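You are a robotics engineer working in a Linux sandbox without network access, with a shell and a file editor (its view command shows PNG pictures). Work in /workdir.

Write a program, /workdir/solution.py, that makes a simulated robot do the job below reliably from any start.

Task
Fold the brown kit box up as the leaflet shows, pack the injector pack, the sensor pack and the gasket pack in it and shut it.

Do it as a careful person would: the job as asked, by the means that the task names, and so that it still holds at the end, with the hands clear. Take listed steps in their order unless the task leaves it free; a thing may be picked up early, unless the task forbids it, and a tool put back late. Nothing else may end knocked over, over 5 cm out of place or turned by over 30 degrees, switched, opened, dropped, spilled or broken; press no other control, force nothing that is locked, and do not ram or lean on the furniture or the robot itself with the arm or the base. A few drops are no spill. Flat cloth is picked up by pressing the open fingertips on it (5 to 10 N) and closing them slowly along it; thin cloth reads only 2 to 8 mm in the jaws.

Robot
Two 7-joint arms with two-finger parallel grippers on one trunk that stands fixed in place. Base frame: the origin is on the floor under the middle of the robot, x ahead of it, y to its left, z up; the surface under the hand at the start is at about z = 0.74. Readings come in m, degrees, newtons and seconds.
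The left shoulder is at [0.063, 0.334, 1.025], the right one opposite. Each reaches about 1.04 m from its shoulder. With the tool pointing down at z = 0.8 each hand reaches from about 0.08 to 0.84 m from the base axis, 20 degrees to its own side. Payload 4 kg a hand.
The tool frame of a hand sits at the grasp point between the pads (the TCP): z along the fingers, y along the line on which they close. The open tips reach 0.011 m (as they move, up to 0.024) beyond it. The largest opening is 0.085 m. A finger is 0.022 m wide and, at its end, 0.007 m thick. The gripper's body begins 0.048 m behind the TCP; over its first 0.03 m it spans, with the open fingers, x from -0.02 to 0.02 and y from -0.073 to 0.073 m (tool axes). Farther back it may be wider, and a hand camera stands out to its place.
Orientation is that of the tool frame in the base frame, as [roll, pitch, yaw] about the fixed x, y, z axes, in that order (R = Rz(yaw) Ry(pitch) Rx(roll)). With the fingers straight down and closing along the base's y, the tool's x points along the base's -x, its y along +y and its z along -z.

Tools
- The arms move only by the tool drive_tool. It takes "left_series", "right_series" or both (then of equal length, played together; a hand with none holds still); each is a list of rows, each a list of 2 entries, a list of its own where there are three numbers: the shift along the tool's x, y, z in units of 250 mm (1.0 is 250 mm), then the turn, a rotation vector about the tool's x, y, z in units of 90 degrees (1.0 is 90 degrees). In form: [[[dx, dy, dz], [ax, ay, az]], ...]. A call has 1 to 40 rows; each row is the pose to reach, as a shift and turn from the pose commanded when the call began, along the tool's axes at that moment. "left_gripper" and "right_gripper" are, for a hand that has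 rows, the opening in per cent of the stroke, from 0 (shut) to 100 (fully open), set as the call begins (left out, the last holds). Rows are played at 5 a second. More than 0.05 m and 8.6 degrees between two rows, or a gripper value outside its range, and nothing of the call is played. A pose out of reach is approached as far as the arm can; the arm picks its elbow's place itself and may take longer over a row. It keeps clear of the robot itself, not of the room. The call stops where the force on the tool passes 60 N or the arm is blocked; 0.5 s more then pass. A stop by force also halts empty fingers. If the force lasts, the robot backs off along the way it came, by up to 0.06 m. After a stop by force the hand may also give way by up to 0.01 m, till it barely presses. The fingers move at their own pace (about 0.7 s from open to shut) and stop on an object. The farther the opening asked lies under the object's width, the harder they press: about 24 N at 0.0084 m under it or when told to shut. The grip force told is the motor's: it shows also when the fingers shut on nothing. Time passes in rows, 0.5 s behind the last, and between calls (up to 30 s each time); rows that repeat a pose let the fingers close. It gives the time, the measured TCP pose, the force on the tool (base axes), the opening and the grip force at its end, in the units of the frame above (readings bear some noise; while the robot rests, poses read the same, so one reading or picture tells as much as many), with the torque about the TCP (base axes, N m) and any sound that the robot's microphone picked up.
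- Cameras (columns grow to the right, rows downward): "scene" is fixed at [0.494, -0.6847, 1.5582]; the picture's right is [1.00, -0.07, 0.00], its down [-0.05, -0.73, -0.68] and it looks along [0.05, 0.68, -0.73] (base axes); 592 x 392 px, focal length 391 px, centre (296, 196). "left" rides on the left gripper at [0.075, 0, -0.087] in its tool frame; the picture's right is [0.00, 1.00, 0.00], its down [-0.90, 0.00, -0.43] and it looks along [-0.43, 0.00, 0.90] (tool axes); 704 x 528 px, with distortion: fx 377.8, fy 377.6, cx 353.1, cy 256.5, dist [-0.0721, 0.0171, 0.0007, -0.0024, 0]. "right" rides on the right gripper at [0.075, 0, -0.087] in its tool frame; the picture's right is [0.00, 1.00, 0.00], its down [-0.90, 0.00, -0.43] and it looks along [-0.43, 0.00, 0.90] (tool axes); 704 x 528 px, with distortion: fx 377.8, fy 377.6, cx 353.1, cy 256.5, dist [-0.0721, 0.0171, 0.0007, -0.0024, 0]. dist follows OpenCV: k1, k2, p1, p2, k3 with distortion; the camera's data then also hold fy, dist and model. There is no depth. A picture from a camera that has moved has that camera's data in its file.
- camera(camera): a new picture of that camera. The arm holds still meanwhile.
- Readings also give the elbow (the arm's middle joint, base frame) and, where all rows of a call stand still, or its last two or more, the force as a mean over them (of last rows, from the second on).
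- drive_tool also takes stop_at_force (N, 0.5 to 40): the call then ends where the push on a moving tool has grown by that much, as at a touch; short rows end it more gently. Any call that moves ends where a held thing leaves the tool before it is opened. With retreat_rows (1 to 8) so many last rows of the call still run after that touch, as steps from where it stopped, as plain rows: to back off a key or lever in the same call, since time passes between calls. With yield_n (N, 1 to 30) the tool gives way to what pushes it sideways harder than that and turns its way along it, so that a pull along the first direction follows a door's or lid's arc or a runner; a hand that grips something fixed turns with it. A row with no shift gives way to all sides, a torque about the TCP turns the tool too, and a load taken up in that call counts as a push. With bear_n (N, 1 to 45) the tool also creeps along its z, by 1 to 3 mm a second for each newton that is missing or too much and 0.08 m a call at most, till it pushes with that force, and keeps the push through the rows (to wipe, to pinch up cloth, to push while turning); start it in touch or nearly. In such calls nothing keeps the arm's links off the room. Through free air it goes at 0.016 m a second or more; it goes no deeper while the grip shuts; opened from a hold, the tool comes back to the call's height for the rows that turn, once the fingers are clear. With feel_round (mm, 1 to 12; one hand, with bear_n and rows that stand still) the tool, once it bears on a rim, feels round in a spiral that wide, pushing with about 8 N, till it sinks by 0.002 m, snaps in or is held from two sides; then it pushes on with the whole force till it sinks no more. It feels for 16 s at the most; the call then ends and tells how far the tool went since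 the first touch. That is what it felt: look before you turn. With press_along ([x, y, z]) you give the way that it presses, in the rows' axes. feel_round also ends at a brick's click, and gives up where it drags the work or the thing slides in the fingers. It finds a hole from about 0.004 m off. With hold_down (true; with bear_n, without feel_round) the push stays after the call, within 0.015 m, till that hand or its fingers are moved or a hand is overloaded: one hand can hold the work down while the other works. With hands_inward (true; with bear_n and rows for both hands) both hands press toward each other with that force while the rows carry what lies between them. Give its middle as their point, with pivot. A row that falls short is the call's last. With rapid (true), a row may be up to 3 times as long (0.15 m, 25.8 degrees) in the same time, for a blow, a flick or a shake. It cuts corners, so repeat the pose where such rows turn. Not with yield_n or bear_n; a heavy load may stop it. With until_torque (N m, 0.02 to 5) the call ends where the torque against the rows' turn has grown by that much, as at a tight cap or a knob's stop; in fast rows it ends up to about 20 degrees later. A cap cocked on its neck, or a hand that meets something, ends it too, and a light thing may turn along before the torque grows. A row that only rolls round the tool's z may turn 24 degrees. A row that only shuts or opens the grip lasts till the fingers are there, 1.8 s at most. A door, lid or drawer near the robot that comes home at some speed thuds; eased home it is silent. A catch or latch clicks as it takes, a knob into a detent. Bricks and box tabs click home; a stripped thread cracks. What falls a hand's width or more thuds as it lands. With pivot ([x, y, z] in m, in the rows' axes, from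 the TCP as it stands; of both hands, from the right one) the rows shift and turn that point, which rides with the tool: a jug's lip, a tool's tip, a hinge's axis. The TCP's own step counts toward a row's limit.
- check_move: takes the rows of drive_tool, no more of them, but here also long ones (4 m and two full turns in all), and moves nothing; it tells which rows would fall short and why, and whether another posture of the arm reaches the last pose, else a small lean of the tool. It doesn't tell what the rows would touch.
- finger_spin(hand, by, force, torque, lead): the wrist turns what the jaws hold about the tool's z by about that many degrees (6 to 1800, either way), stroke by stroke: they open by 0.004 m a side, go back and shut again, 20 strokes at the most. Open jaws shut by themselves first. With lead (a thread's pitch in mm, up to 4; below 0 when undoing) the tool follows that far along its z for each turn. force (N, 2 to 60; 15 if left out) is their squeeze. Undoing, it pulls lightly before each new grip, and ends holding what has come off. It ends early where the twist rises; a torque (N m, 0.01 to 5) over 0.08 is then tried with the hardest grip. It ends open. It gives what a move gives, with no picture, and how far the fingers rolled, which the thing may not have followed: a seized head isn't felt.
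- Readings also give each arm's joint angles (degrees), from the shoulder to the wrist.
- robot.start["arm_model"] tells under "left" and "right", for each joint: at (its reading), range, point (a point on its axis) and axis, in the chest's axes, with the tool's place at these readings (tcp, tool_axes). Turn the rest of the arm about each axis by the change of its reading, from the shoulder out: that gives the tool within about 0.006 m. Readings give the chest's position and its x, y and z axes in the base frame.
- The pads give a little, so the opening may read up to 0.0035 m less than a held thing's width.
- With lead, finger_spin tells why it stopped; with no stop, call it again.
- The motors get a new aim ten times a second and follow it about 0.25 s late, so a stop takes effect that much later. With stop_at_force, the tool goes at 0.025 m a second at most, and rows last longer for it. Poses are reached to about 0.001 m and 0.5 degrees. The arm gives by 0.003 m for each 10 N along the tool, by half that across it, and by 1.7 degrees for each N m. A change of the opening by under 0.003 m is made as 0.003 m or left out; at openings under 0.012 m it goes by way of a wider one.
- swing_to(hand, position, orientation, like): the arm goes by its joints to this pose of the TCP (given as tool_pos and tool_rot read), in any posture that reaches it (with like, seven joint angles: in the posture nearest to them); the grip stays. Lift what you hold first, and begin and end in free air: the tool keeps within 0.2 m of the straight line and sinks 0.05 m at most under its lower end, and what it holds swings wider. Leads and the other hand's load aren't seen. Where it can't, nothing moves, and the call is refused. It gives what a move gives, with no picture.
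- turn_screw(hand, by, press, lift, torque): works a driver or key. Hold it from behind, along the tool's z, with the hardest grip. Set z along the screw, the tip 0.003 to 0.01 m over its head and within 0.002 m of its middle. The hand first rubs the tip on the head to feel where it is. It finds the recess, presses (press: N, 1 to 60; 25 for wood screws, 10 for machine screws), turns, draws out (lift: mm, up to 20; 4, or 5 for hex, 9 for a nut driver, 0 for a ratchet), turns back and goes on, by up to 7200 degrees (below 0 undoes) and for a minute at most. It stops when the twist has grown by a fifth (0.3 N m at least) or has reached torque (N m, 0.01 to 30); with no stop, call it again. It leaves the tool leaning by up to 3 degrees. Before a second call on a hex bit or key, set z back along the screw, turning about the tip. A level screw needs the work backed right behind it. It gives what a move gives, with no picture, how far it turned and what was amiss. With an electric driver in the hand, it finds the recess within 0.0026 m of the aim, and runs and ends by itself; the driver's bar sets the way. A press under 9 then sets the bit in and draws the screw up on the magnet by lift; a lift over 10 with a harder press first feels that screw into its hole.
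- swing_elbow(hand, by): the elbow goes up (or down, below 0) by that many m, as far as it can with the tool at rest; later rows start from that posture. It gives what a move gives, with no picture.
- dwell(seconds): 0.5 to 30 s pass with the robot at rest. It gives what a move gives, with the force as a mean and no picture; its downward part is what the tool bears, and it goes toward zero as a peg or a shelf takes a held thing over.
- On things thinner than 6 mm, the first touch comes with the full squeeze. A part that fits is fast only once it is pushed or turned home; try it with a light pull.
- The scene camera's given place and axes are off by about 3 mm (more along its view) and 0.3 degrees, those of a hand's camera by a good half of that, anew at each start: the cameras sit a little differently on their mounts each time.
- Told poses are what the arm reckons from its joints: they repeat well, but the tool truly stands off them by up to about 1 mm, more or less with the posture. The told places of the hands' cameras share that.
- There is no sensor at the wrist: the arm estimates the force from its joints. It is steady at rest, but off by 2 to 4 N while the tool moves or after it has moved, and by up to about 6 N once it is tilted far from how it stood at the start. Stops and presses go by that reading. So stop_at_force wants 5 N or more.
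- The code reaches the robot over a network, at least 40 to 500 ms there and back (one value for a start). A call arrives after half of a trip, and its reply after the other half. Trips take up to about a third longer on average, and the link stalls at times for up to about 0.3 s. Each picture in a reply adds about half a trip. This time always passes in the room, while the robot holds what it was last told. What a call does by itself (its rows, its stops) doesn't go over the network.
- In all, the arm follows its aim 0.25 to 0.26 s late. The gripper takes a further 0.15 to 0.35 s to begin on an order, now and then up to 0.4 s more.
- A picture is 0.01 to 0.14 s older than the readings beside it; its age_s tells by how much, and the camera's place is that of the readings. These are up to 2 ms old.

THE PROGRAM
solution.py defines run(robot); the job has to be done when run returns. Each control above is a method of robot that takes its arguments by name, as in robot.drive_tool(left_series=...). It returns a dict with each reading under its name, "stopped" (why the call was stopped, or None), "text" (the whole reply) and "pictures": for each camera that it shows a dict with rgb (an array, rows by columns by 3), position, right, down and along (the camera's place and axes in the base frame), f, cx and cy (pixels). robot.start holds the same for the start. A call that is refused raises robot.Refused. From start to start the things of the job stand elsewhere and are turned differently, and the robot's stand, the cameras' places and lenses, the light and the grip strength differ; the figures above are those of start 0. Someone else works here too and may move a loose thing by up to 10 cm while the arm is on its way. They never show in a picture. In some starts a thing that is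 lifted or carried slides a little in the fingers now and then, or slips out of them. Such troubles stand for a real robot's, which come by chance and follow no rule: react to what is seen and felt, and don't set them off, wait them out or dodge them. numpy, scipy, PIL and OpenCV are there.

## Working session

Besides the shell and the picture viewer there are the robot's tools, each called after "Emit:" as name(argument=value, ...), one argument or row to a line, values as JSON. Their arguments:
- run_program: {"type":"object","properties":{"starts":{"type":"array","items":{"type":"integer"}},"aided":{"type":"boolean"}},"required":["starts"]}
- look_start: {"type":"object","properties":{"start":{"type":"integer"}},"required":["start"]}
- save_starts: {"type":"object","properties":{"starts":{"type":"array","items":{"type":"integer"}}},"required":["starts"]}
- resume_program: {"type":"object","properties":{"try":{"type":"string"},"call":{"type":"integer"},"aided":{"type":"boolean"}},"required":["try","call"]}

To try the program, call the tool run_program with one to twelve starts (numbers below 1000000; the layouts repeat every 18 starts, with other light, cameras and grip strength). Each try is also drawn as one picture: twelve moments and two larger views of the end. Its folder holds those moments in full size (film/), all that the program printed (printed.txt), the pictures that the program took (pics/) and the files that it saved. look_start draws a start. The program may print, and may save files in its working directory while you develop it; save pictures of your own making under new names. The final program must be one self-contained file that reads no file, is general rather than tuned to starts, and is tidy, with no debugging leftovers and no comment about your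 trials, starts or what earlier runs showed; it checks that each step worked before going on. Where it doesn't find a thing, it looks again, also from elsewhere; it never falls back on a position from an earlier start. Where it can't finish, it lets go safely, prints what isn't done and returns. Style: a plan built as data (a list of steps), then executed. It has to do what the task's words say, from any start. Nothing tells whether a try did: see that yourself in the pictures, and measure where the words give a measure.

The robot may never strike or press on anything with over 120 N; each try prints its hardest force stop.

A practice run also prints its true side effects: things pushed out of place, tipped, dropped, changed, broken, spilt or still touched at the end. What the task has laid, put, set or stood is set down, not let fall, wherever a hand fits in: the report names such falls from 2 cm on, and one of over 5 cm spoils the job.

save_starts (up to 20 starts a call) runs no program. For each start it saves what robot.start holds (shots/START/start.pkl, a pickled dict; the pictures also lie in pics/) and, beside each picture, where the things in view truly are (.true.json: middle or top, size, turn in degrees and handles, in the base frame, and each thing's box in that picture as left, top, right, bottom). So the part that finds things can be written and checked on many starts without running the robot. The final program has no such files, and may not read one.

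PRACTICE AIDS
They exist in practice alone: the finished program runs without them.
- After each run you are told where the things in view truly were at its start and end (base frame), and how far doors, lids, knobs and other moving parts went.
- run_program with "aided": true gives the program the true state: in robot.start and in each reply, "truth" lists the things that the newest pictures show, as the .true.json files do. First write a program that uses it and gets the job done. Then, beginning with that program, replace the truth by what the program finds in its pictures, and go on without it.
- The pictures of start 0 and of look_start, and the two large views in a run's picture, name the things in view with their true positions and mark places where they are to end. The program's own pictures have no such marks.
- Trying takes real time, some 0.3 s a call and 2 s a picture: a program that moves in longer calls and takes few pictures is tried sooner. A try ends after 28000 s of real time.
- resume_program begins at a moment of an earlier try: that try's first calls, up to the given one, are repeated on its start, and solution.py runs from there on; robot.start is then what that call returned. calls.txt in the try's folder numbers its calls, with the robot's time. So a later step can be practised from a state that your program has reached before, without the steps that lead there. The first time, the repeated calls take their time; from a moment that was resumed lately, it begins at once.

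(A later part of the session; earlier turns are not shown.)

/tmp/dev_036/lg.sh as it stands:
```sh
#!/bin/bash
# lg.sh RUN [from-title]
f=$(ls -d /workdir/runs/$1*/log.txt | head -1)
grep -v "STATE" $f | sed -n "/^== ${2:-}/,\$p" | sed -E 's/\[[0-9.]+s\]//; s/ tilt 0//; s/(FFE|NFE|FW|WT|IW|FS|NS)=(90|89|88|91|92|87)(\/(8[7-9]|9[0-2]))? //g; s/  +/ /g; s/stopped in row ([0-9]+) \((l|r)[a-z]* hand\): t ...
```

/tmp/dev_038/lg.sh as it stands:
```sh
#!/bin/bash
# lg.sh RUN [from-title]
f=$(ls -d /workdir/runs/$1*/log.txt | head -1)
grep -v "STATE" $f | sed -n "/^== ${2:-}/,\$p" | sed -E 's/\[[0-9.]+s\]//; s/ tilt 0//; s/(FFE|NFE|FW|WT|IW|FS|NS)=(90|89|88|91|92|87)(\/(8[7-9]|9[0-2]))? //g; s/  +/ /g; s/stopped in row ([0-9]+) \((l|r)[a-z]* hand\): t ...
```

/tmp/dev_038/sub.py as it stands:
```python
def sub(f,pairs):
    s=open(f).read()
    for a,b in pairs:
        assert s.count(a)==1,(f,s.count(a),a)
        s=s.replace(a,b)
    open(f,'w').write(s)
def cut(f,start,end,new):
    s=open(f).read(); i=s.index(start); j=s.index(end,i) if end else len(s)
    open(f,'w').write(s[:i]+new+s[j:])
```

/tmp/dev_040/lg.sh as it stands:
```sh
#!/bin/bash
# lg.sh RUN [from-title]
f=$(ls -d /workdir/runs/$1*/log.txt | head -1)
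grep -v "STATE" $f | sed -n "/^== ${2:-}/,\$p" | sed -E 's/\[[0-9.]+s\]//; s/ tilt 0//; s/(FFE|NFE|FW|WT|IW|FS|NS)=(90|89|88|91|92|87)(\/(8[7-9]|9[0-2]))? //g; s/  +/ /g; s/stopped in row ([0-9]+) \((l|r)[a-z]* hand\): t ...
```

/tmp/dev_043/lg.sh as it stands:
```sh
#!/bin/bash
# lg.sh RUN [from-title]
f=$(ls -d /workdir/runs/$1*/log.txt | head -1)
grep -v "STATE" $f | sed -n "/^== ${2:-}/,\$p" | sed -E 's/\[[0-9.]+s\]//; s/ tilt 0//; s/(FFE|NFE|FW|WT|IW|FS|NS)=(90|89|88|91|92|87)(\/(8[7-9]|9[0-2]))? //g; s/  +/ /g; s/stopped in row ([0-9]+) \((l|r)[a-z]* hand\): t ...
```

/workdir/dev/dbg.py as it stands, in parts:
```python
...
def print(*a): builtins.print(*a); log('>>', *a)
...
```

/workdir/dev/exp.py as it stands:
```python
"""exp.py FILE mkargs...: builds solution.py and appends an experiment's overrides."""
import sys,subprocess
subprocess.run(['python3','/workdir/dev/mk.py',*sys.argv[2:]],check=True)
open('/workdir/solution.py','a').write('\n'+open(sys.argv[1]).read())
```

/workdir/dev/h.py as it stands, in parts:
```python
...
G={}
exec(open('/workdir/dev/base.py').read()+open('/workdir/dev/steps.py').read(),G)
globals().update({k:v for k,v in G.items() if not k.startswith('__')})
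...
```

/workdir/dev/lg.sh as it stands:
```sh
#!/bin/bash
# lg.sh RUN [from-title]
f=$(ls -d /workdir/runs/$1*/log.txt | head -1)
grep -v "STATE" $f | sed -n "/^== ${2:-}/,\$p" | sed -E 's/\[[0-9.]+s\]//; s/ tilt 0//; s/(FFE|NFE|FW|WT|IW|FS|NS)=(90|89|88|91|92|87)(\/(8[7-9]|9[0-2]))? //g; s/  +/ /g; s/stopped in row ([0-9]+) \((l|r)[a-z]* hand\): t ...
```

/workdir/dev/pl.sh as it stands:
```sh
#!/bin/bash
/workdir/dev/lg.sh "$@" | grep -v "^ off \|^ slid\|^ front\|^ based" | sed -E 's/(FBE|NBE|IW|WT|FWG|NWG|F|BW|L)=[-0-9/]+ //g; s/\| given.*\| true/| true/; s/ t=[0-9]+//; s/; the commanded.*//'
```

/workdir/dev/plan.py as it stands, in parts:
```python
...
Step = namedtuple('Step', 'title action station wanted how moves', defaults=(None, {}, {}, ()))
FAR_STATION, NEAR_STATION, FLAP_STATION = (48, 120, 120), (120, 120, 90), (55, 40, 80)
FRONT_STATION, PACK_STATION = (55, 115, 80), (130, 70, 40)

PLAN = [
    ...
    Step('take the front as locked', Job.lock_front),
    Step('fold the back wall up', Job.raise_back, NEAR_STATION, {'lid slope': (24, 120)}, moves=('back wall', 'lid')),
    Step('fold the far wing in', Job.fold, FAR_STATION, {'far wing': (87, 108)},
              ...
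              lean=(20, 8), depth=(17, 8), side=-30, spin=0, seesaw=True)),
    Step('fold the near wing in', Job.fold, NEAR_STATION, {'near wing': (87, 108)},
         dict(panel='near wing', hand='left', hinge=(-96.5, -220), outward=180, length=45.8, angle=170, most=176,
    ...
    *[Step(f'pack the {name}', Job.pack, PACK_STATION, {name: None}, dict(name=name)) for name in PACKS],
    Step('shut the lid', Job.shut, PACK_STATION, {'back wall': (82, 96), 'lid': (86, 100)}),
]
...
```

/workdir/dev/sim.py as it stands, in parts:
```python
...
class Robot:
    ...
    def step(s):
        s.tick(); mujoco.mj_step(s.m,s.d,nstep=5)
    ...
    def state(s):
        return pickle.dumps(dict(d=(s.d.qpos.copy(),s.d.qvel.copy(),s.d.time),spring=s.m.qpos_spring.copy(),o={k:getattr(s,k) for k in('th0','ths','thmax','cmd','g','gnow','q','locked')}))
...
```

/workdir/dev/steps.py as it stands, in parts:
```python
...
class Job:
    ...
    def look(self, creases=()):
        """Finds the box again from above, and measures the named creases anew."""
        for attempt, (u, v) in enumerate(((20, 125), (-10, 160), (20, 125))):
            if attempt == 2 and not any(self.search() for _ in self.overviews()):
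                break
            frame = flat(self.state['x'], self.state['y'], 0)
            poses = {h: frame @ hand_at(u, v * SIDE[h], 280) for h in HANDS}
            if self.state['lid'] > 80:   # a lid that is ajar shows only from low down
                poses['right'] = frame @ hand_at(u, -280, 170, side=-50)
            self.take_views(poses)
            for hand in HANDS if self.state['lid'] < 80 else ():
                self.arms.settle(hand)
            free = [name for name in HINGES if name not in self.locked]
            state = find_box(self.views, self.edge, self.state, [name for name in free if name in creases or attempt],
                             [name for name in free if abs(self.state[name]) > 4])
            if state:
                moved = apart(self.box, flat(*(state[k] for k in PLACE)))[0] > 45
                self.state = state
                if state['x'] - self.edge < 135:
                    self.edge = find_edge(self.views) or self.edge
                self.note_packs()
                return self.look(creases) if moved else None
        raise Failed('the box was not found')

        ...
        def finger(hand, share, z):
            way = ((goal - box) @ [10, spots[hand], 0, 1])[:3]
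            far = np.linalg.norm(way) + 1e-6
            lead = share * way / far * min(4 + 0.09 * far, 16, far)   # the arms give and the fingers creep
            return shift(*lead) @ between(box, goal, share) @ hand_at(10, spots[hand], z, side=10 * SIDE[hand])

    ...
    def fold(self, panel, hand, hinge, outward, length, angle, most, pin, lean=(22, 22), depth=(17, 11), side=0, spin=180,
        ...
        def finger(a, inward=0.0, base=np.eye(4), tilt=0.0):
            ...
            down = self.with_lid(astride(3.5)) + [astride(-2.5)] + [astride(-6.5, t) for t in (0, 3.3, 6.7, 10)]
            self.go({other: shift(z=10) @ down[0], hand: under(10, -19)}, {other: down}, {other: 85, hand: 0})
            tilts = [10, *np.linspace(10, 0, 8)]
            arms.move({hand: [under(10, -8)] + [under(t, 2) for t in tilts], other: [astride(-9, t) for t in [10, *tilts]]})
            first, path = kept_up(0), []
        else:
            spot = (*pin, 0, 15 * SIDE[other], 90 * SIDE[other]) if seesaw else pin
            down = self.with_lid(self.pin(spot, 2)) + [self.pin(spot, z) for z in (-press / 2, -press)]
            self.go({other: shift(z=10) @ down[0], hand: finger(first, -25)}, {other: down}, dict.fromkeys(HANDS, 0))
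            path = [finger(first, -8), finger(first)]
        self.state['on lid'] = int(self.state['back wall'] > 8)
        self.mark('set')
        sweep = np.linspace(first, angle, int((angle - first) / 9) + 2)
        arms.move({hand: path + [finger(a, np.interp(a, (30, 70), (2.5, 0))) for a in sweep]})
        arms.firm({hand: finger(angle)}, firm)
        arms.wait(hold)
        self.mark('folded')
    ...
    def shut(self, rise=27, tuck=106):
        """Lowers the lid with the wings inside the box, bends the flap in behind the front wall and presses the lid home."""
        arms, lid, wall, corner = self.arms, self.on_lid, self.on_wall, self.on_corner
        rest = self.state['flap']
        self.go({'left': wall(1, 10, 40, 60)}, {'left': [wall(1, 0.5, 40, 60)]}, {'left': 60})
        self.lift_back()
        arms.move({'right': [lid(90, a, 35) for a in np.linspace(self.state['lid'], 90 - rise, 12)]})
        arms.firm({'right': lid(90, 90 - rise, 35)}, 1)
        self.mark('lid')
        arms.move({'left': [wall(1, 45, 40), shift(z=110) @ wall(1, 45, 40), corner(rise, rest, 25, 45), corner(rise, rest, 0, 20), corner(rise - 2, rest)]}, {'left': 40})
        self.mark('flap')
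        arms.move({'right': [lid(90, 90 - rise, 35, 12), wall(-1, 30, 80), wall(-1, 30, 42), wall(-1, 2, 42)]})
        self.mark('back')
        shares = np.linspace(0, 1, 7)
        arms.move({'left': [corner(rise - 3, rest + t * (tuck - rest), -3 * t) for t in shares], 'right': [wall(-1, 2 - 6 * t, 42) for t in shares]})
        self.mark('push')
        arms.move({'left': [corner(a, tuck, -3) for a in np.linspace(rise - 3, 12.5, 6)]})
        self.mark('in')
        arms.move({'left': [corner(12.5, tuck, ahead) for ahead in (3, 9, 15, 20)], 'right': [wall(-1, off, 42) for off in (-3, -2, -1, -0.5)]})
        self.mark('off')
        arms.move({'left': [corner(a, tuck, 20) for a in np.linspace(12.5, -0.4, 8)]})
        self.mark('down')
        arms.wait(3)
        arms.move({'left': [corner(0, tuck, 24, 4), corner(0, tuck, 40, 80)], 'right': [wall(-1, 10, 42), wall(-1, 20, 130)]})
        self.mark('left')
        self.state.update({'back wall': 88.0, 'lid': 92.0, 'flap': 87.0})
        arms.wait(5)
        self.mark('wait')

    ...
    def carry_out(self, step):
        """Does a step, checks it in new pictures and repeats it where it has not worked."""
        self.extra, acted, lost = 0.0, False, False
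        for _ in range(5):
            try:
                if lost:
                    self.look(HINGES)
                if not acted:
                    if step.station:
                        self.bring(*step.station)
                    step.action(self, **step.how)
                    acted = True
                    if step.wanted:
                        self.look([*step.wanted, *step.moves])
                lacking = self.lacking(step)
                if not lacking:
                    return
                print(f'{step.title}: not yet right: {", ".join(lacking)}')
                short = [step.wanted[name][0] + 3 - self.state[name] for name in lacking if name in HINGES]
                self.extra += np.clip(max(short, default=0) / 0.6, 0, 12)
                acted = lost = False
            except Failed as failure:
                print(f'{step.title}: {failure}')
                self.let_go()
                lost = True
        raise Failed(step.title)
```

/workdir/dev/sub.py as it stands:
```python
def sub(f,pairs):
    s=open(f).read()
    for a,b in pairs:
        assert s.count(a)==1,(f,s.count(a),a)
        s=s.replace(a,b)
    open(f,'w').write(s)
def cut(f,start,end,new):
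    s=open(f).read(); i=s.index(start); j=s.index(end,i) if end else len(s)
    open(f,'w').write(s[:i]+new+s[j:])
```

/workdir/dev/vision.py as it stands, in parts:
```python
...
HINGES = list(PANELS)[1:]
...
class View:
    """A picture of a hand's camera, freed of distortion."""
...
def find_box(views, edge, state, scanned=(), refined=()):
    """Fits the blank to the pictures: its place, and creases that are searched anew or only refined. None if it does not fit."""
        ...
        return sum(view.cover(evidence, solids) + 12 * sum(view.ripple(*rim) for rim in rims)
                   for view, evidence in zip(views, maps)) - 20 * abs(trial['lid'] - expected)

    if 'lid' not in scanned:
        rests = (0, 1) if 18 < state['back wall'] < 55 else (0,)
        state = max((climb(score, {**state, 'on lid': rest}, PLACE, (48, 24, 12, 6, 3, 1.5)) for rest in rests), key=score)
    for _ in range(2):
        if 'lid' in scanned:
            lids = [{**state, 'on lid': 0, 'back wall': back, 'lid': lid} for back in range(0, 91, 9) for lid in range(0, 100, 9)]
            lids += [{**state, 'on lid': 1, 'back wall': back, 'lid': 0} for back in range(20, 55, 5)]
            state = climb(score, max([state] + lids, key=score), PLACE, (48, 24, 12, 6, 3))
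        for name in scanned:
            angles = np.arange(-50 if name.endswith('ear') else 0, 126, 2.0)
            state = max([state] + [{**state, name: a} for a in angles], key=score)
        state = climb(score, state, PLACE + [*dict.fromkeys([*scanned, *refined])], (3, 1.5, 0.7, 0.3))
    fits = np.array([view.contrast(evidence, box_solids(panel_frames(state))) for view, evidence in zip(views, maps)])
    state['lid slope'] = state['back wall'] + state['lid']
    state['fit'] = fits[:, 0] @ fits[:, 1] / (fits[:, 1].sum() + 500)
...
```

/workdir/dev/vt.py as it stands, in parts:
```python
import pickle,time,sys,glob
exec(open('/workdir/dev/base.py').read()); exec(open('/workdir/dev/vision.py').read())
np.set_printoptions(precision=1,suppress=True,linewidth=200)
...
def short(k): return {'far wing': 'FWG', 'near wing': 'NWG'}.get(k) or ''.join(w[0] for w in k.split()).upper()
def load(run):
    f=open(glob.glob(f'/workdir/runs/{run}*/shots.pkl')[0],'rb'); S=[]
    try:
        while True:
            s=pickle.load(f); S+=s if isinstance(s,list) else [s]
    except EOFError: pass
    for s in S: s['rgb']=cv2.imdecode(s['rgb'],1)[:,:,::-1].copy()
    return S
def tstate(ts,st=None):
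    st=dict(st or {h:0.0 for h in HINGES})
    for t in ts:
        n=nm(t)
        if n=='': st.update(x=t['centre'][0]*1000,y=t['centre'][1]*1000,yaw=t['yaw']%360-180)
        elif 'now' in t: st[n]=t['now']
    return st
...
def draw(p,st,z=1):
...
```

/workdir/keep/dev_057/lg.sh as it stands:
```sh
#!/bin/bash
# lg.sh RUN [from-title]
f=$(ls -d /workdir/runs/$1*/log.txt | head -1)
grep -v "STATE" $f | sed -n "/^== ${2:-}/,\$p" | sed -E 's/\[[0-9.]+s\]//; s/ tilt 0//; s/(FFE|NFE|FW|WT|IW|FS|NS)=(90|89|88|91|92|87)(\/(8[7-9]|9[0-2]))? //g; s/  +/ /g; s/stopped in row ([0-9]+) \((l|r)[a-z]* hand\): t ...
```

```bash
cd /workdir; python3 - <<'E'
import sys; sys.path.insert(0,'dev')
from sub import *
sub('dev/steps.py',[
("        self.extra, acted, lost = 0.0, False, False\n","        self.extra, acted, lost, creases = 0.0, False, False, [*step.wanted, *step.moves]\n"),
("                    self.look(HINGES)\n","                    self.look(creases)\n"),
("self.look([*step.wanted, *step.moves])","self.look(creases)"),
("hand: finger(first, -25)}, {other: down}","hand: finger(first, -21)}, {other: down}"),
])
sub('dev/plan.py',[
("FAR_STATION, NEAR_STATION, FLAP_STATION = (48, 120, 120), (120, 120, 90), (55, 40, 80)\nFRONT_STATION, PACK_STATION = (55, 115, 80), (130, 70, 40)\n",
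 "FAR_STATION, NEAR_STATION, FRONT_STATION = (48, 120, 120), (128, 120, 90), (55, 115, 80)\nWING_STATION, FLAP_STATION, PACK_STATION = (120, 120, 90), (55, 40, 80), (130, 70, 40)\n"),
("Job.raise_back, NEAR_STATION","Job.raise_back, WING_STATION"),
("'fold the near wing in', Job.fold, NEAR_STATION","'fold the near wing in', Job.fold, WING_STATION"),
])
E
CL=35 python3 dev/fake.py 2>&1 | grep -v "^   t=" | tail -40
cat > /tmp/y.py <<'E'
FAULTS = [dict(tuck=62)]
_shut = Job.shut
def shut(s, **k):
    _shut(s, **(FAULTS.pop(0) if FAULTS else {}))
PLAN = [p._replace(action=shut) if p.action is _shut else p for p in PLAN]
E
python3 dev/exp.py /tmp/y.py "resume=049_start47:shut the lid"
```

```text
--- 0 edge 403 The box is folded, packed and shut.
--- 1 edge 353 The box is folded, packed and shut.
--- 2 edge 353 The box is folded, packed and shut.
--- 3 edge 403 The box is folded, packed and shut.
--- 4 edge 303 The box is folded, packed and shut.
--- 5 edge 353 The box is folded, packed and shut.
--- 6 edge 303 The box is folded, packed and shut.
--- 7 edge 453 The box is folded, packed and shut.
--- 8 edge 403 The box is folded, packed and shut.
--- 9 edge 403 The box is folded, packed and shut.
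--- 10 edge 353 The box is folded, packed and shut.
--- 11 edge 353 The box is folded, packed and shut.
--- 12 edge 403 The box is folded, packed and shut.
--- 13 edge 353 The box is folded, packed and shut.
--- 14 edge 403 The box is folded, packed and shut.
--- 15 edge 453 The box is folded, packed and shut.
--- 16 edge 403 The box is folded, packed and shut.
--- 17 edge 403 The box is folded, packed and shut.
resume 049_start47 call 239
1343 lines
```

Emit:
resume_program(
  try="049_start47",
  call=239,
  aided=true,
)

```text
start 47: the program ran to its end; ended at 690 s after 35 calls; force stops 0; side effects: none; picture: runs/060_start47/film.png
truly, at the start (base frame, m): brown kit box middle [0.519, 0.151, 0.741], turned -173.0 degrees; injector pack middle [0.556, 0.439, 0.753], turned 79.0 degrees; brown kit box inside top [0.519, 0.15, 0.743], turned -173.0 degrees; sensor pack middle [0.426, 0.406, 0.753], turned 67.0 degrees; gasket pack middle [0.546, -0.255, 0.75], turned 21.0 degrees; brown kit box right back ear middle [0.406, 0.023, 0.741], turned to 0.0 degrees (shut 90.0, open 0.0); brown kit box right lid wing middle [0.431, -0.087, 0.741], turned to 0.0 degrees (shut 90.0, open 0.0); brown kit box right side middle [0.392, 0.135, 0.741], turned to 0.0 degrees (shut 90.0, open 0.0); brown kit box inner wall middle [0.497, 0.322, 0.741], turned to -0.0 degrees (shut 90.0, open 0.0); brown kit box wall top middle [0.501, 0.293, 0.741], turned to -0.0 degrees (shut 90.0, open 0.0); brown kit box back wall middle [0.533, 0.039, 0.741], turned to -0.0 degrees (shut 90.0, open 0.0); brown kit box front wall middle [0.505, 0.264, 0.741], turned to -0.0 degrees (shut 90.0, open 0.0); brown kit box lid middle [0.547, -0.068, 0.741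], turned to 0.0 degrees (shut 90.0, open 0.0); brown kit box left front ear middle [0.632, 0.279, 0.741], turned to -0.0 degrees (shut 90.0, open 0.0); brown kit box right front ear middle [0.378, 0.247, 0.741], turned to -0.0 degrees (shut 90.0, open 0.0); brown kit box lid flap middle [0.56, -0.171, 0.741], turned to 0.0 degrees (shut 90.0, open 0.0)
truly, at the end (base frame, m): brown kit box middle [0.485, 0.073, 0.741], turned -180.0 degrees; brown kit box wall top middle [0.484, 0.156, 0.795], turned to 87.2 degrees (shut 90.0, open 0.0); brown kit box back wall middle [0.485, -0.015, 0.768], turned to 87.6 degrees (shut 90.0, open 0.0); brown kit box left back ear middle [0.557, -0.01, 0.768], turned to 89.5 degrees (shut 90.0, open 0.0); brown kit box lid flap middle [0.484, 0.148, 0.771], turned to 86.9 degrees (shut 90.0, open 0.0); brown kit box front wall middle [0.484, 0.16, 0.768], turned to 89.5 degrees (shut 90.0, open 0.0); brown kit box inner wall middle [0.484, 0.152, 0.769], turned to 92.0 degrees (shut 90.0, open 0.0); brown kit box lid middle [0.485, 0.066, 0.794], turned to 92.8 degrees (shut 90.0, open 0.0); brown kit box left front ear middle [0.556, 0.157, 0.768], turned to 89.6 degrees (shut 90.0, open 0.0); brown kit box left lid wing middle [0.581, 0.069, 0.773], turned to 92.1 degrees (shut 90.0, open 0.0); brown kit box left side middle [0.586, 0.073, 0.768], turned to 89.8 degrees (shut 90.0, open 0.0); brown kit box right side middle [0.383, 0.072, 0.768], turned to 90.0 degrees (shut 90.0, open 0.0); kit box leaflet middle [0.867, 0.091, 0.873], turned -89.0 degrees
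truly, parts that move: brown kit box right back ear turns from 90 (shut) to 0 (open) degrees: 0 at the start, -58.6 to 150.5 on the way, 89.5 at the end; brown kit box right lid wing turns from 90 (shut) to 0 (open) degrees: 0 at the start, 0 to 168.5 on the way, 95 at the end; brown kit box right side turns from 90 (shut) to 0 (open) degrees: 0 at the start, 0 to 154.9 on the way, 90 at the end; brown kit box inner wall turns from 90 (shut) to 0 (open) degrees: -0 at the start, -0 to 110.5 on the way, 92 at the end; brown kit box wall top turns from 90 (shut) to 0 (open) degrees: -0 at the start, -0 to 98.2 on the way, 87.2 at the end; brown kit box back wall turns from 90 (shut) to 0 (open) degrees: -0 at the start, -0.1 to 91 on the way, 87.6 at the end; brown kit box front wall turns from 90 (shut) to 0 (open) degrees: -0 at the start, -0 to 90.6 on the way, 89.5 at the end; brown kit box lid turns from 90 (shut) to 0 (open) degrees: 0 at the start, -1.7 to 92.8 on the way, 92.8 at the end
shut the lid: not yet right: back wall, lid
The box is folded, packed and shut.
```

```bash
cd /workdir; dev/lg.sh 060 | sed -E 's/(FBE|NBE)=[-0-9/]+ //g' | cut -c1-170| tail -70
```

```text
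== shut the lid #239 t=591 edge=354.0
 up #242 t=605 BW=88 FWG=95 L=3 NWG=97 box [-0.6 0.8] 0.1 l[-1 2 -1]g60.5 r[ 2 -1 -2]g0.0
 lid #244 t=609 BW=90 F=58 L=56 NWG=97 box [0.4 2.8] 1.1 l[-1 5 -1]g60.5 r[ 1 -3 10]g0.0
 flap #245 t=613 BW=90 FWG=95 F=60 L=65 NWG=97 box [0.4 2.8] 1.1 l[0 1 0]g40.5 r[ 2 -1 6]g0.0
 back #246 t=615 BW=90 FWG=95 F=60 L=65 box [0.4 2.8] 1.1 l[0 0 0]g40.5 r[ 1 1 -1]g0.0
 push #247 t=617 BW=90 FWG=95 F=68 L=66 box [0.4 2.8] 1.1 l[-1 0 0]g40.5 r[ 1 -1 -3]g0.0
 in #248 t=619 BW=90 FWG=95 F=72 L=76 box [0.4 2.8] 0.1 l[0 1 0]g40.5 r[ 0 0 -3]g0.0
 off #249 t=621 BW=90 FWG=95 F=59 L=76 box [0.4 4.8] 0.1 l[-1 -1 1]g40.5 r[ 1 1 -2]g0.0
 down #250 t=624 BW=91 FWG=95 F=47 L=85 box [0.4 4.8] 0.1 l[-5 2 24]g42.9 r[ 1 1 -2]g0.0
 ! #252 held-left l3
 left #253 t=630 BW=48 FWG=95 F=48 L=48 NWG=97 box [0.4 7.8] 1.1 l[0 0 0]g40.0 r[ 0 2 -3]g0.0
 wait #254 t=635 BW=48 FWG=95 F=48 L=48 NWG=97 box [0.4 7.8] 1.1 l[0 1 0]g40.0 r[ 0 2 -3]g0.0
 fit #257 t=640 0.74 at (131,69,0.5) err (0.3,-0.6,-0.5) BW=63/48 L=22/48 FWG=96/95 NWG=85/97 F=75/48 
 packs sen [439.3 87.2] e[-3.7 -1.8 -0.7]
>> shut the lid: not yet right: back wall, lid
 up #260 t=656 BW=73 FWG=94 L=56 NWG=97 box [-0.3 0.6] -0.5 l[ 1 0 -1]g60.1 r[ 0 -1 -1]g0.0
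 lid #262 t=660 BW=86 F=48 L=80 NWG=95 box [-0.3 0.6] -0.5 l[ 1 0 -1]g60.1 r[0 1 4]g0.0
 flap #263 t=664 BW=87 F=48 L=82 NWG=95 box [-0.3 0.6] -0.5 l[0 0 0]g40.0 r[0 0 3]g0.0
 back #264 t=666 BW=86 F=54 L=73 NWG=95 box [-0.3 1.6] -0.5 l[ 0 -1 1]g40.0 r[ 1 0 -2]g0.0
 push #265 t=668 BW=85 F=104 L=73 NWG=95 box [-0.3 3.6] 0.5 l[0 5 2]g40.5 r[ 1 -6 0]g0.0
 in #266 t=670 BW=87 FWG=92 F=108 L=83 box [-0.3 3.6] -0.5 l[0 4 1]g40.5 r[ 1 -4 0]g0.0
 off #267 t=671 BW=87 F=92 L=82 NWG=95 box [-0.3 5.6] -0.5 l[-1 0 1]g40.0 r[ 1 1 -1]g0.0
 down #268 t=674 BW=88 F=87 L=93 NWG=95 box [-0.3 3.6] -0.5 l[0 0 0]g40.0 r[ 1 1 -1]g0.0
 left #270 t=679 BW=88 F=87 L=93 NWG=95 box [-0.3 3.6] -0.5 l[-1 1 -1]g40.0 r[ 1 0 -3]g0.0
 wait #271 t=684 BW=88 F=87 L=93 NWG=95 box [-0.3 3.6] -0.5 l[-1 0 -1]g40.0 r[ 1 0 -3]g0.0
 fit #274 t=689 0.92 at (129,73,0.0) err (0.3,-0.3,0.0) BW=88/88 L=92/93 FWG=100/92 NWG=102 F=87/87 
>> The box is folded, packed and shut.
```

```bash
cd /workdir; cat > /tmp/t.py <<'E'
exec(open('/workdir/dev/vt.py').read())
S={s['call']:s for s in load('060')}
print(list(S))
a,b=S[256],S[257]
V=[View(a),View(b)]
free=[h for h in HINGES if h not in a['locked']]
for sc in (['back wall','lid'],['back wall','lid','flap']):
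    t=time.time(); r=find_box(V,354,a['state'],sc,[n for n in free if abs(a['state'][n])>4]); print({short(k):round(r[k]) for k in free},r['fit'],time.time()-t)
T=tstate(a['truth']+b['truth'],a['state'])
r2=find_box(V,354,T,[],free); print({short(k):round(r2[k]) for k in free},r2['fit'])
cv2.imwrite('/tmp/v.png',np.hstack([draw(a,r),draw(b,r)]))
E
python3 /tmp/t.py
```

```text
[256, 257, 273, 274]
{'FBE': 92, 'NBE': 90, 'BW': 67, 'L': 16, 'FWG': 95, 'NWG': 87, 'F': 74} 0.609833120200587 3.735435962677002
{'FBE': 91, 'NBE': 90, 'BW': 65, 'L': 21, 'FWG': 95, 'NWG': 89, 'F': 72} 0.6233710044356199 4.498686790466309
{'FBE': 92, 'NBE': 92, 'BW': 48, 'L': 48, 'FWG': 95, 'NWG': 98, 'F': 49} 0.6562663386930979
```

View /tmp/v.png

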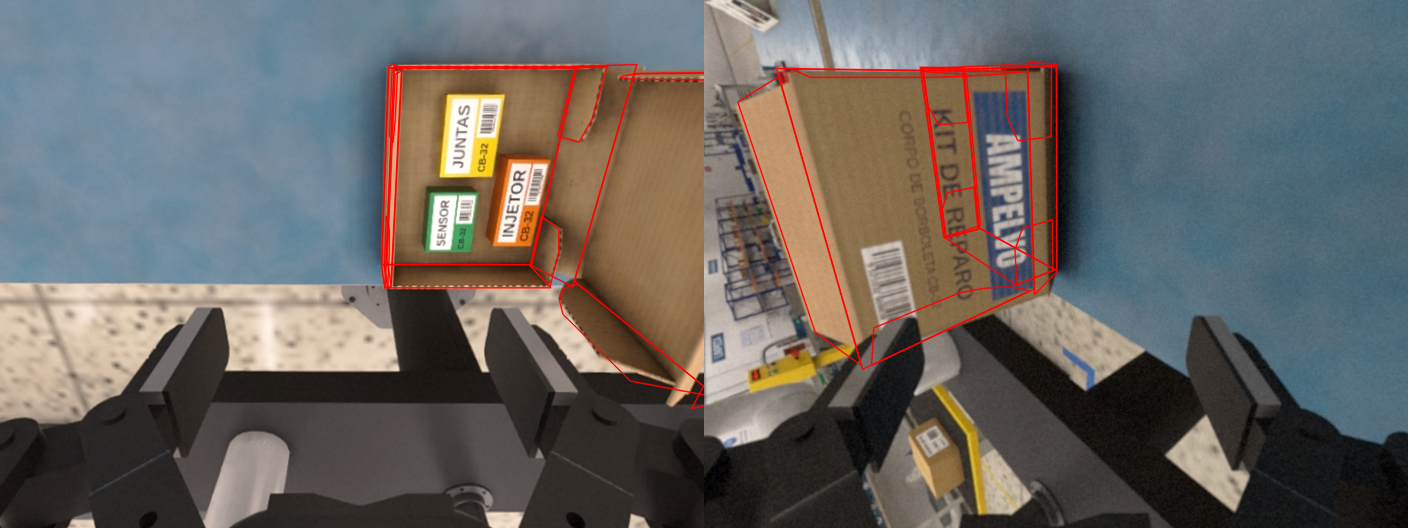

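```bash
cd /workdir; python3 - <<'E'
import sys; sys.path.insert(0,'dev')
from sub import *
sub('dev/vision.py',[
('''            lids = [{**state, 'on lid': 0, 'back wall': back, 'lid': lid} for back in range(0, 91, 9) for lid in range(0, 100, 9)]
''','''            lids = [{**state, 'on lid': 0, 'back wall': back, 'lid': lid, 'flap': flap} for back in range(0, 91, 9)
                    for lid in range(0, 100, 9) for flap in {state['flap'], min(state['flap'], 54)}]
'''),
])
E
python3 /tmp/t.py; cat > /tmp/t2.py <<'E'
exec(open('/workdir/dev/vt.py').read())
import re
# all final looks in recent aided runs
for d in sorted(glob.glob('/workdir/runs/04[79]*'))+glob.glob('/workdir/runs/060*'):
    S=load(d.split('/')[-1]); a,b=S[-2:]
    if a['state']['lid']<80: continue
    free=[h for h in HINGES if h not in a['locked']]
    V=[View(a),View(b)]; t=time.time()
    r=find_box(V,a['edge'],a['state'],['back wall','lid'],[n for n in free if abs(a['state'][n])>4])
    T=tstate(a['truth']+b['truth'],a['state'])
    print(d[-11:],r and {short(k):f'{r[k]:.0f}/{T[k]:.0f}' for k in free[2:]},r and round(r['fit'],2),round(time.time()-t,1))
E
python3 /tmp/t2.py
```

```text
[256, 257, 273, 274]
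{'FBE': 91, 'NBE': 90, 'BW': 49, 'L': 44, 'FWG': 95, 'NWG': 94, 'F': 53} 0.6860277795023079 4.995100021362305
{'FBE': 91, 'NBE': 90, 'BW': 52, 'L': 41, 'FWG': 95, 'NWG': 94, 'F': 56} 0.6759038177962478 4.015156507492065
{'FBE': 92, 'NBE': 92, 'BW': 48, 'L': 48, 'FWG': 95, 'NWG': 98, 'F': 49} 0.6562663386930979
047_start40 {'BW': '89/88', 'L': '92/92', 'FWG': '99/94', 'NWG': '101/98', 'F': '87/88'} 0.91 3.1
047_start41 {'BW': '83/88', 'L': '94/93', 'FWG': '98/94', 'NWG': '100/97', 'F': '87/87'} 0.85 3.2
047_start43 {'BW': '88/88', 'L': '92/92', 'FWG': '86/93', 'NWG': '103/96', 'F': '87/87'} 0.81 3.0
047_start44 {'BW': '88/88', 'L': '92/92', 'FWG': '97/95', 'NWG': '105/93', 'F': '87/87'} 0.92 2.9
049_start36 {'BW': '88/88', 'L': '92/93', 'FWG': '98/94', 'NWG': '98/97', 'F': '87/87'} 0.91 3.5
049_start37 {'BW': '89/88', 'L': '92/93', 'FWG': '97/94', 'NWG': '102/95', 'F': '87/87'} 0.91 3.5
049_start38 {'BW': '87/88', 'L': '92/92', 'FWG': '111/95', 'NWG': '101/95', 'F': '87/88'} 0.86 3.6
049_start42 {'BW': '88/88', 'L': '92/93', 'FWG': '99/95', 'NWG': '102/99', 'F': '87/87'} 0.84 3.0
049_start45 {'BW': '87/88', 'L': '92/93', 'FWG': '95/95', 'NWG': '101/94', 'F': '87/87'} 0.73 3.0
049_start47 {'BW': '87/88', 'L': '90/93', 'FWG': '90/94', 'NWG': '105/94', 'F': '87/87'} 0.77 2.9
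049_start49 {'BW': '90/88', 'L': '92/93', 'FWG': '97/94', 'NWG': '99/95', 'F': '72/87'} 0.89 2.9
060_start47 {'BW': '86/88', 'L': '90/93', 'FWG': '100/92', 'NWG': '86/85', 'F': '87/87'} 0.75 3.2
```

```bash
cd /workdir; python3 - <<'E'
import sys; sys.path.insert(0,'dev')
from sub import *
sub('dev/plan.py',[
("{'back wall': (82, 96), 'lid': (86, 100)}),","{'back wall': (78, 98), 'lid slope': (174, 186)}, moves=('lid',)),"),
])
sub('dev/steps.py',[
("self.state.update({'back wall': 88.0, 'lid': 92.0, 'flap': 87.0})","self.state.update({'back wall': 88.0, 'lid': 92.0, 'flap': 87.0})"),
])
E
sed -i 's/FAULTS = .*/FAULTS = [dict(tuck=62), dict(tuck=55)]/' /tmp/y.py; python3 dev/exp.py /tmp/y.py "resume=049_start47:shut the lid"
```

```text
resume 049_start47 call 239
1344 lines
```

Emit:
resume_program(
  try="049_start47",
  call=239,
  aided=true,
)

```text
start 47: the program ran to its end; ended at 757 s after 61 calls; force stops 0; side effects: none; picture: runs/061_start47/film.png
truly, at the start (base frame, m): brown kit box middle [0.519, 0.151, 0.741], turned -173.0 degrees; injector pack middle [0.556, 0.439, 0.753], turned 79.0 degrees; brown kit box inside top [0.519, 0.15, 0.743], turned -173.0 degrees; sensor pack middle [0.426, 0.406, 0.753], turned 67.0 degrees; gasket pack middle [0.546, -0.255, 0.75], turned 21.0 degrees; brown kit box right back ear middle [0.406, 0.023, 0.741], turned to 0.0 degrees (shut 90.0, open 0.0); brown kit box right lid wing middle [0.431, -0.087, 0.741], turned to 0.0 degrees (shut 90.0, open 0.0); brown kit box right side middle [0.392, 0.135, 0.741], turned to 0.0 degrees (shut 90.0, open 0.0); brown kit box inner wall middle [0.497, 0.322, 0.741], turned to -0.0 degrees (shut 90.0, open 0.0); brown kit box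 wall top middle [0.501, 0.293, 0.741], turned to -0.0 degrees (shut 90.0, open 0.0); brown kit box back wall middle [0.533, 0.039, 0.741], turned to -0.0 degrees (shut 90.0, open 0.0); brown kit box front wall middle [0.505, 0.264, 0.741], turned to -0.0 degrees (shut 90.0, open 0.0); brown kit box lid middle [0.547, -0.068, 0.741], turned to 0.0 degrees (shut 90.0, open 0.0); brown kit box left front ear middle [0.632, 0.279, 0.741], turned to -0.0 degrees (shut 90.0, open 0.0); brown kit box right front ear middle [0.378, 0.247, 0.741], turned to -0.0 degrees (shut 90.0, open 0.0); brown kit box lid flap middle [0.56, -0.171, 0.741], turned to 0.0 degrees (shut 90.0, open 0.0)
truly, at the end (base frame, m): brown kit box middle [0.483, 0.064, 0.741], turned -180.0 degrees; brown kit box wall top middle [0.483, 0.147, 0.795], turned to 86.4 degrees (shut 90.0, open 0.0); brown kit box back wall middle [0.483, -0.024, 0.768], turned to 87.6 degrees (shut 90.0, open 0.0); brown kit box left back ear middle [0.555, -0.02, 0.768], turned to 89.5 degrees (shut 90.0, open 0.0); brown kit box lid flap middle [0.483, 0.139, 0.772], turned to 87.3 degrees (shut 90.0, open 0.0); brown kit box front wall middle [0.483, 0.15, 0.768], turned to 89.5 degrees (shut 90.0, open 0.0); brown kit box inner wall middle [0.483, 0.143, 0.769], turned to 92.8 degrees (shut 90.0, open 0.0); brown kit box lid middle [0.483, 0.056, 0.794], turned to 92.4 degrees (shut 90.0, open 0.0); brown kit box left front ear middle [0.555, 0.147, 0.768], turned to 89.6 degrees (shut 90.0, open 0.0); brown kit box left lid wing middle [0.578, 0.06, 0.774], turned to 93.9 degrees (shut 90.0, open 0.0); brown kit box left side middle [0.584, 0.064, 0.768], turned to 89.7 degrees (shut 90.0, open 0.0); brown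 kit box right lid wing middle [0.388, 0.06, 0.774], turned to 95.9 degrees (shut 90.0, open 0.0); brown kit box right side middle [0.381, 0.063, 0.768], turned to 90.0 degrees (shut 90.0, open 0.0); kit box leaflet middle [0.867, 0.091, 0.873], turned -89.0 degrees
truly, parts that move: brown kit box right back ear turns from 90 (shut) to 0 (open) degrees: 0 at the start, 0 to 99.2 on the way, 89.5 at the end; brown kit box right lid wing turns from 90 (shut) to 0 (open) degrees: 0 at the start, 0 to 96.7 on the way, 95.9 at the end; brown kit box right side turns from 90 (shut) to 0 (open) degrees: 0 at the start, 0 to 90 on the way, 90 at the end; brown kit box inner wall turns from 90 (shut) to 0 (open) degrees: -0 at the start, -0 to 93.2 on the way, 92.8 at the end; brown kit box wall top turns from 90 (shut) to 0 (open) degrees: -0 at the start, -0 to 87.4 on the way, 86.4 at the end; brown kit box back wall turns from 90 (shut) to 0 (open) degrees: -0 at the start, -0 to 90.8 on the way, 87.6 at the end; brown kit box front wall turns from 90 (shut) to 0 (open) degrees: -0 at the start, -0 to 90.6 on the way, 89.5 at the end; brown kit box lid turns from 90 (shut) to 0 (open) degrees: 0 at the start, -1.5 to 92.4 on the way, 92.4 at the end
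shut the lid: not yet right: back wall, lid slope
shut the lid: not yet right: back wall, lid slope
The box is folded, packed and shut.
```

```bash
cd /workdir; dev/lg.sh 061 | sed -E 's/(FBE|NBE|FWG|NWG)=[-0-9/]+ //g; s/ t=[0-9]+//' | cut -c1-170| tail -n +12
```

```text
 wait #254 BW=48 F=48 L=48 box [0.4 6.8] 1.1 l[0 0 0]g40.0 r[ 0 0 -3]g0.0
 fit #257 0.82 at (132,69,0.6) err (1.1,0.4,-0.4) BW=49/48 L=47/48 F=53/48 
 packs sen [440.4 87.1] e[-3.6 -0.9 -0.7]
>> shut the lid: not yet right: back wall, lid slope
 up #260 BW=82 F=48 L=60 box [-1.1 0.6] 0.4 l[-1 0 -1]g60.5 r[-1 0 -2]g0.0
 lid #262 BW=86 F=48 L=79 box [-1.1 0.6] 0.4 l[-1 0 -1]g60.5 r[0 1 4]g0.0
 flap #263 BW=87 F=48 L=83 box [-1.1 0.6] 0.4 l[ 0 -1 0]g40.5 r[0 0 2]g0.0
 back #264 BW=85 F=48 L=70 box [-1.1 1.6] 0.4 l[ 0 -1 0]g40.5 r[ 1 0 -2]g0.0
 push #265 BW=85 F=62 L=70 box [-1. 7.6] 0.4 l[1 2 0]g40.5 r[ 1 -2 -1]g0.0
 in #266 BW=87 F=64 L=81 box [-1. 6.6] 0.4 l[1 1 2]g40.5 r[ 1 -1 -1]g0.0
 off #267 BW=88 F=59 L=79 box [-1. 6.6] 0.4 l[1 0 2]g40.5 r[ 1 1 -2]g0.0
 down #268 BW=90 F=43 L=86 box [-1. 6.6] 0.4 l[-3 2 22]g42.0 r[ 1 1 -2]g0.0
 ! #270 held-left l3
 left #271 BW=56 F=51 L=53 box [-1. 12.6] 0.4 l[0 0 1]g39.6 r[ 0 1 -2]g0.0
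 wait #272 BW=49 F=51 L=50 box [-1. 12.6] 0.4 l[0 0 1]g39.6 r[ 0 1 -2]g0.0
 fit #275 0.81 at (131,82,0.8) err (0.1,0.2,-0.2) BW=49/49 L=50/50 F=53/51 
 packs sen [439. 99.4] e[-4. -1.6 -0.7]
>> shut the lid: not yet right: back wall, lid slope
 front #278 BW=49 IW=93 L=50 box [-1.1 0.8] 0.2 l[ 0 -1 1]g9.7 r[ 0 1 -1]g85.1
 fit #283 0.86 at (129,60,0.0) err (0.2,-0.1,0.0) WT=90/86 IW=90/93 BW=47/48 L=50/50 F=50/51 
 packs sen [437.6 77.8] e[-4.4 -1.2 0. ]
 up #286 BW=83 F=51 IW=93 L=62 WT=86 box [-0.2 0.1] 0.0 l[-1 2 0]g60.5 r[ 0 -1 -2]g0.0
 lid #288 BW=86 F=51 IW=93 L=80 WT=86 box [-0.2 0.1] 0.0 l[0 2 0]g60.5 r[-2 1 4]g0.0
 flap #289 BW=87 F=51 IW=93 L=81 WT=86 box [-0.2 0.1] 0.0 l[0 2 2]g40.5 r[0 0 2]g0.0
 back #290 BW=85 F=51 IW=93 L=70 WT=86 box [-0.2 1.1] 0.0 l[0 2 2]g40.5 r[ 1 -1 -2]g0.0
 push #291 BW=85 F=104 IW=93 L=71 WT=86 box [-0.2 5.1] 0.0 l[0 4 0]g40.7 r[ 0 -5 -2]g0.0
 in #292 BW=87 F=108 IW=93 L=81 WT=86 box [-0.2 4.1] 0.0 l[1 4 1]g40.7 r[ 0 -5 -1]g0.0
 off #293 BW=86 F=92 IW=93 L=80 WT=86 box [-0.2 8.1] 1.0 l[0 1 0]g40.5 r[ 1 0 -2]g0.0
 down #294 BW=88 F=87 IW=93 L=92 WT=86 box [-0.2 4.1] 0.0 l[ 0 -1 2]g40.5 r[ 1 -1 -2]g0.0
 left #296 BW=88 F=87 IW=93 L=92 WT=86 box [-0.2 4.1] 0.0 l[0 1 0]g40.5 r[ 1 1 -2]g0.0
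 wait #297 BW=88 F=87 IW=93 L=92 WT=86 box [-0.2 4.1] 0.0 l[0 1 1]g40.5 r[ 1 1 -2]g0.0
 fit #300 0.92 at (130,64,-0.1) err (1.0,-0.4,-0.1) WT=90/86 IW=90/93 BW=88/88 L=92/92 F=87/87 
>> The box is folded, packed and shut.
```

```bash
cd /workdir; for d in runs/047* runs/049* runs/040*; do echo -n "$(basename $d): "; sed -n '/== roll the inner/,/== take the front/p' $d/log.txt | grep -E "^  (!|shut|rock|open|24|fit)" | sed -E 's/ t=[0-9]+//; s/(FBE|NBE|FFE|NFE|NS|FS)=[-0-9/]+ //g; s/ box.* l\[/ l[/; s/r\[.*//; s/\[[0-9.]+s\]//; s/ at \(.*err \([^)]*\)//' | tr -s ' ' | tr '\n' ';' | cut -c1-330; echo; done; grep -h "^  ! " runs/04[079]*/log.txt | sed -E 's/#[0-9]+//; s/row [0-9]+/row N/' | cut -c1-110 | sort | uniq -c | sort -rn | head -20
```

```text
047_start40:  24 #107 FW=89 IW=61 WT=97 l[0 2 4]g24.8 ; shut #109 FW=91 IW=86 WT=80 l[-1 7 13]g21.5 ; rock #110 FW=89 IW=102 WT=72 l[0 6 4]g14.1 ; rock #111 FW=90 IW=105 WT=69 l[0 3 4]g14.4 ; rock #112 FW=90 IW=108 WT=72 l[-1 -3 4]g11.5 ; ! #113 heard: click, click; rock #113 FW=90 IW=100 WT=80 l[0 5 2]g10.4 ; open #116 FW=90 IW=99 WT=80 l[0

047_start41:  ! #114 stopped in row 4 (left hand): the held thing left the tool; the commanded pose is now the measured one; 24 #115 FW=89 IW=69 WT=93 l[1 5 3]g22.4 ; shut #117 FW=90 IW=109 WT=71 l[ 0 11 9]g10.4 ; open #120 FW=90 IW=102 WT=76 l[ 0 -2 2]g24.0 ; ! #121 heard: click, click; fit #125 0.91 FW=88/90 WT=90/92 IW=90/88 ;

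047_start43:  ! #106 stopped in row 4 (left hand): the held thing left the tool; the commanded pose is now the measured one; ! #108 stopped in row 4 (left hand): the held thing left the tool; the commanded pose is now the measured one; 24 #109 FW=89 IW=61 WT=97 l[0 2 5]g23.9 ; shut #111 FW=91 IW=107 WT=68 l[-3 12 12]g13.3 ; rock #112 FW=90 I

047_start44:  ! #129 stopped in row 4 (left hand): the held thing left the tool; the commanded pose is now the measured one; 24 #130 FW=89 IW=60 WT=97 l[-1 3 7]g24.8 ; shut #132 FW=91 IW=100 WT=71 l[-3 11 14]g16.5 ; rock #133 FW=90 IW=107 WT=70 l[0 0 5]g11.9 ; rock #134 FW=90 IW=107 WT=73 l[0 4 7]g10.6 ; rock #135 FW=90 IW=106 WT=73 l[ 0 -3 

049_start36:  ! #140 stopped in row 4 (left hand): the held thing left the tool; the commanded pose is now the measured one; 24 #141 FW=89 IW=61 WT=97 l[0 2 5]g24.5 ; shut #143 FW=90 IW=93 WT=75 l[-3 7 13]g19.2 ; rock #144 FW=90 IW=104 WT=71 l[1 2 3]g13.5 ; rock #145 FW=90 IW=110 WT=70 l[0 4 6]g10.5 ; rock #146 FW=90 IW=109 WT=70 l[ 2 -4 0]g

049_start37:  ! #109 stopped in row 4 (left hand): the held thing left the tool; the commanded pose is now the measured one; 24 #111 FW=89 IW=61 WT=97 l[2 1 3]g24.5 ; shut #113 FW=91 IW=82 WT=82 l[0 7 9]g22.8 ; rock #114 FW=89 IW=94 WT=76 l[1 5 3]g16.8 ; rock #115 FW=90 IW=100 WT=71 l[-2 4 6]g16.3 ; rock #116 FW=90 IW=107 WT=70 l[-2 0 6]g12.

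049_start38:  ! #122 stopped in row 4 (left hand): the held thing left the tool; the commanded pose is now the measured one; 24 #123 FW=89 IW=61 WT=97 l[-1 2 7]g23.9 ; shut #125 FW=90 IW=110 WT=70 l[-1 11 12]g10.4 ; open #128 FW=90 IW=103 WT=76 l[-1 -2 -1]g23.9 ; ! #129 heard: click, click; fit #133 0.91 FW=89/90 WT=90/91 IW=90/89 ;

049_start42:  ! #114 stopped in row 4 (left hand): the held thing left the tool; the commanded pose is now the measured one; ! #116 stopped in row 4 (left hand): the held thing left the tool; the commanded pose is now the measured one; 24 #117 FW=89 IW=61 WT=97 l[-2 3 6]g23.9 ; shut #119 FW=90 IW=110 WT=69 l[-3 17 10]g10.9 ; rock #120 FW=90 

049_start45:  ! #104 stopped in row 4 (left hand): the held thing left the tool; the commanded pose is now the measured one; ! #106 stopped in row 4 (left hand): the held thing left the tool; the commanded pose is now the measured one; ! #107 stopped in row 1 (left hand): the held thing left the tool; the commanded pose is now the measured o

049_start46:  ! #117 stopped in row 4 (left hand): the held thing left the tool; the commanded pose is now the measured one; 24 #118 FW=90 IW=60 WT=98 l[-1 2 10]g23.6 ; shut #120 FW=91 IW=80 WT=83 l[-1 6 13]g22.8 ; rock #121 FW=89 IW=94 WT=76 l[1 5 4]g16.4 ; rock #122 FW=90 IW=99 WT=72 l[0 2 4]g16.4 ; rock #123 FW=90 IW=107 WT=70 l[1 0 3]g12

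049_start47:  ! #120 stopped in row 4 (left hand): the held thing left the tool; the commanded pose is now the measured one; ! #122 stopped in row 4 (left hand): the held thing left the tool; the commanded pose is now the measured one; 24 #123 FW=89 IW=61 WT=97 l[2 2 8]g24.0 ; shut #125 FW=90 IW=110 WT=70 l[-1 14 14]g10.3 ; open #128 FW=90 I

049_start49:  ! #124 stopped in row 4 (left hand): the held thing left the tool; the commanded pose is now the measured one; 24 #125 FW=90 IW=58 WT=98 l[-3 1 1]g25.2 ; shut #127 FW=91 IW=86 WT=80 l[-4 10 9]g21.6 ; rock #128 FW=89 IW=102 WT=72 l[-1 5 0]g13.9 ; rock #129 FW=90 IW=108 WT=72 l[-3 5 2]g10.8 ; rock #130 FW=90 IW=108 WT=72 l[ 1 -3 

040_start20:  24 #155 FW=90 IW=56 WT=98 l[0 4 8]g25.8 ; shut #157 FW=90 IW=62 WT=96 l[-1 6 9]g27.0 ; rock #158 FW=89 IW=64 WT=96 l[0 4 2]g22.8 ; rock #159 FW=91 IW=71 WT=90 l[0 6 8]g23.6 ; rock #160 FW=89 IW=75 WT=88 l[1 4 4]g20.9 ; rock #161 FW=90 IW=81 WT=83 l[1 5 8]g21.7 ; rock #162 FW=89 IW=87 WT=81 l[1 4 2]g18.2 ; rock #163 FW=90 IW=92 

040_start21:  ! #146 stopped in row 4 (left hand): the held thing left the tool; the commanded pose is now the measured one; 24 #148 FW=89 IW=62 WT=97 l[0 3 7]g22.9 ; shut #150 FW=90 IW=110 WT=70 l[-1 7 4]g10.4 ; open #153 FW=90 IW=103 WT=76 l[-2 -1 -1]g23.9 ; ! #154 heard: click, click; fit #158 0.93 FW=90/90 WT=90/89 IW=90/90 FWG=94/94 NWG

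040_start25:  24 #147 FW=89 IW=61 WT=97 l[0 3 3]g23.9 ; shut #149 FW=90 IW=106 WT=69 l[-1 11 8]g14.5 ; rock #150 FW=90 IW=110 WT=70 l[ 3 -2 -2]g12.0 ; rock #151 FW=90 IW=102 WT=78 l[2 3 2]g10.3 ; open #154 FW=90 IW=100 WT=79 l[ 0 -1 0]g24.4 ; ! #155 heard: click, click; fit #159 0.93 FW=91/90 WT=90/89 IW=90/90 FWG=94/93 NWG=95/95 F=58 ;

040_start30:  ! #129 stopped in row 4 (left hand): the held thing left the tool; the commanded pose is now the measured one; 24 #131 FW=89 IW=60 WT=97 l[0 3 9]g24.4 ; shut #133 FW=90 IW=110 WT=70 l[-2 13 17]g10.4 ; open #136 FW=90 IW=103 WT=76 l[1 1 1]g24.0 ; ! #137 heard: click, click; fit #141 0.90 FW=90/90 WT=90/91 IW=90/89 FWG=96/95 NWG=

     29   !  stopped in row N (left hand): the held thing left the tool; the commanded pose is now the measured one
     16   !  heard: click, click
     13   !  stopped in row N (right hand): the held thing left the tool; the commanded pose is now the measured one
      4   !  stopped in row N (left hand): the force on the tool changed by as much as was asked; the commanded pose n
      1   !  stopped in row N (right hand): the force on the tool changed by as much as was asked; the commanded pose 
      1   !  stopped in row N (right hand): the arm was blocked (arm near the robot's body); the commanded pose is now
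```

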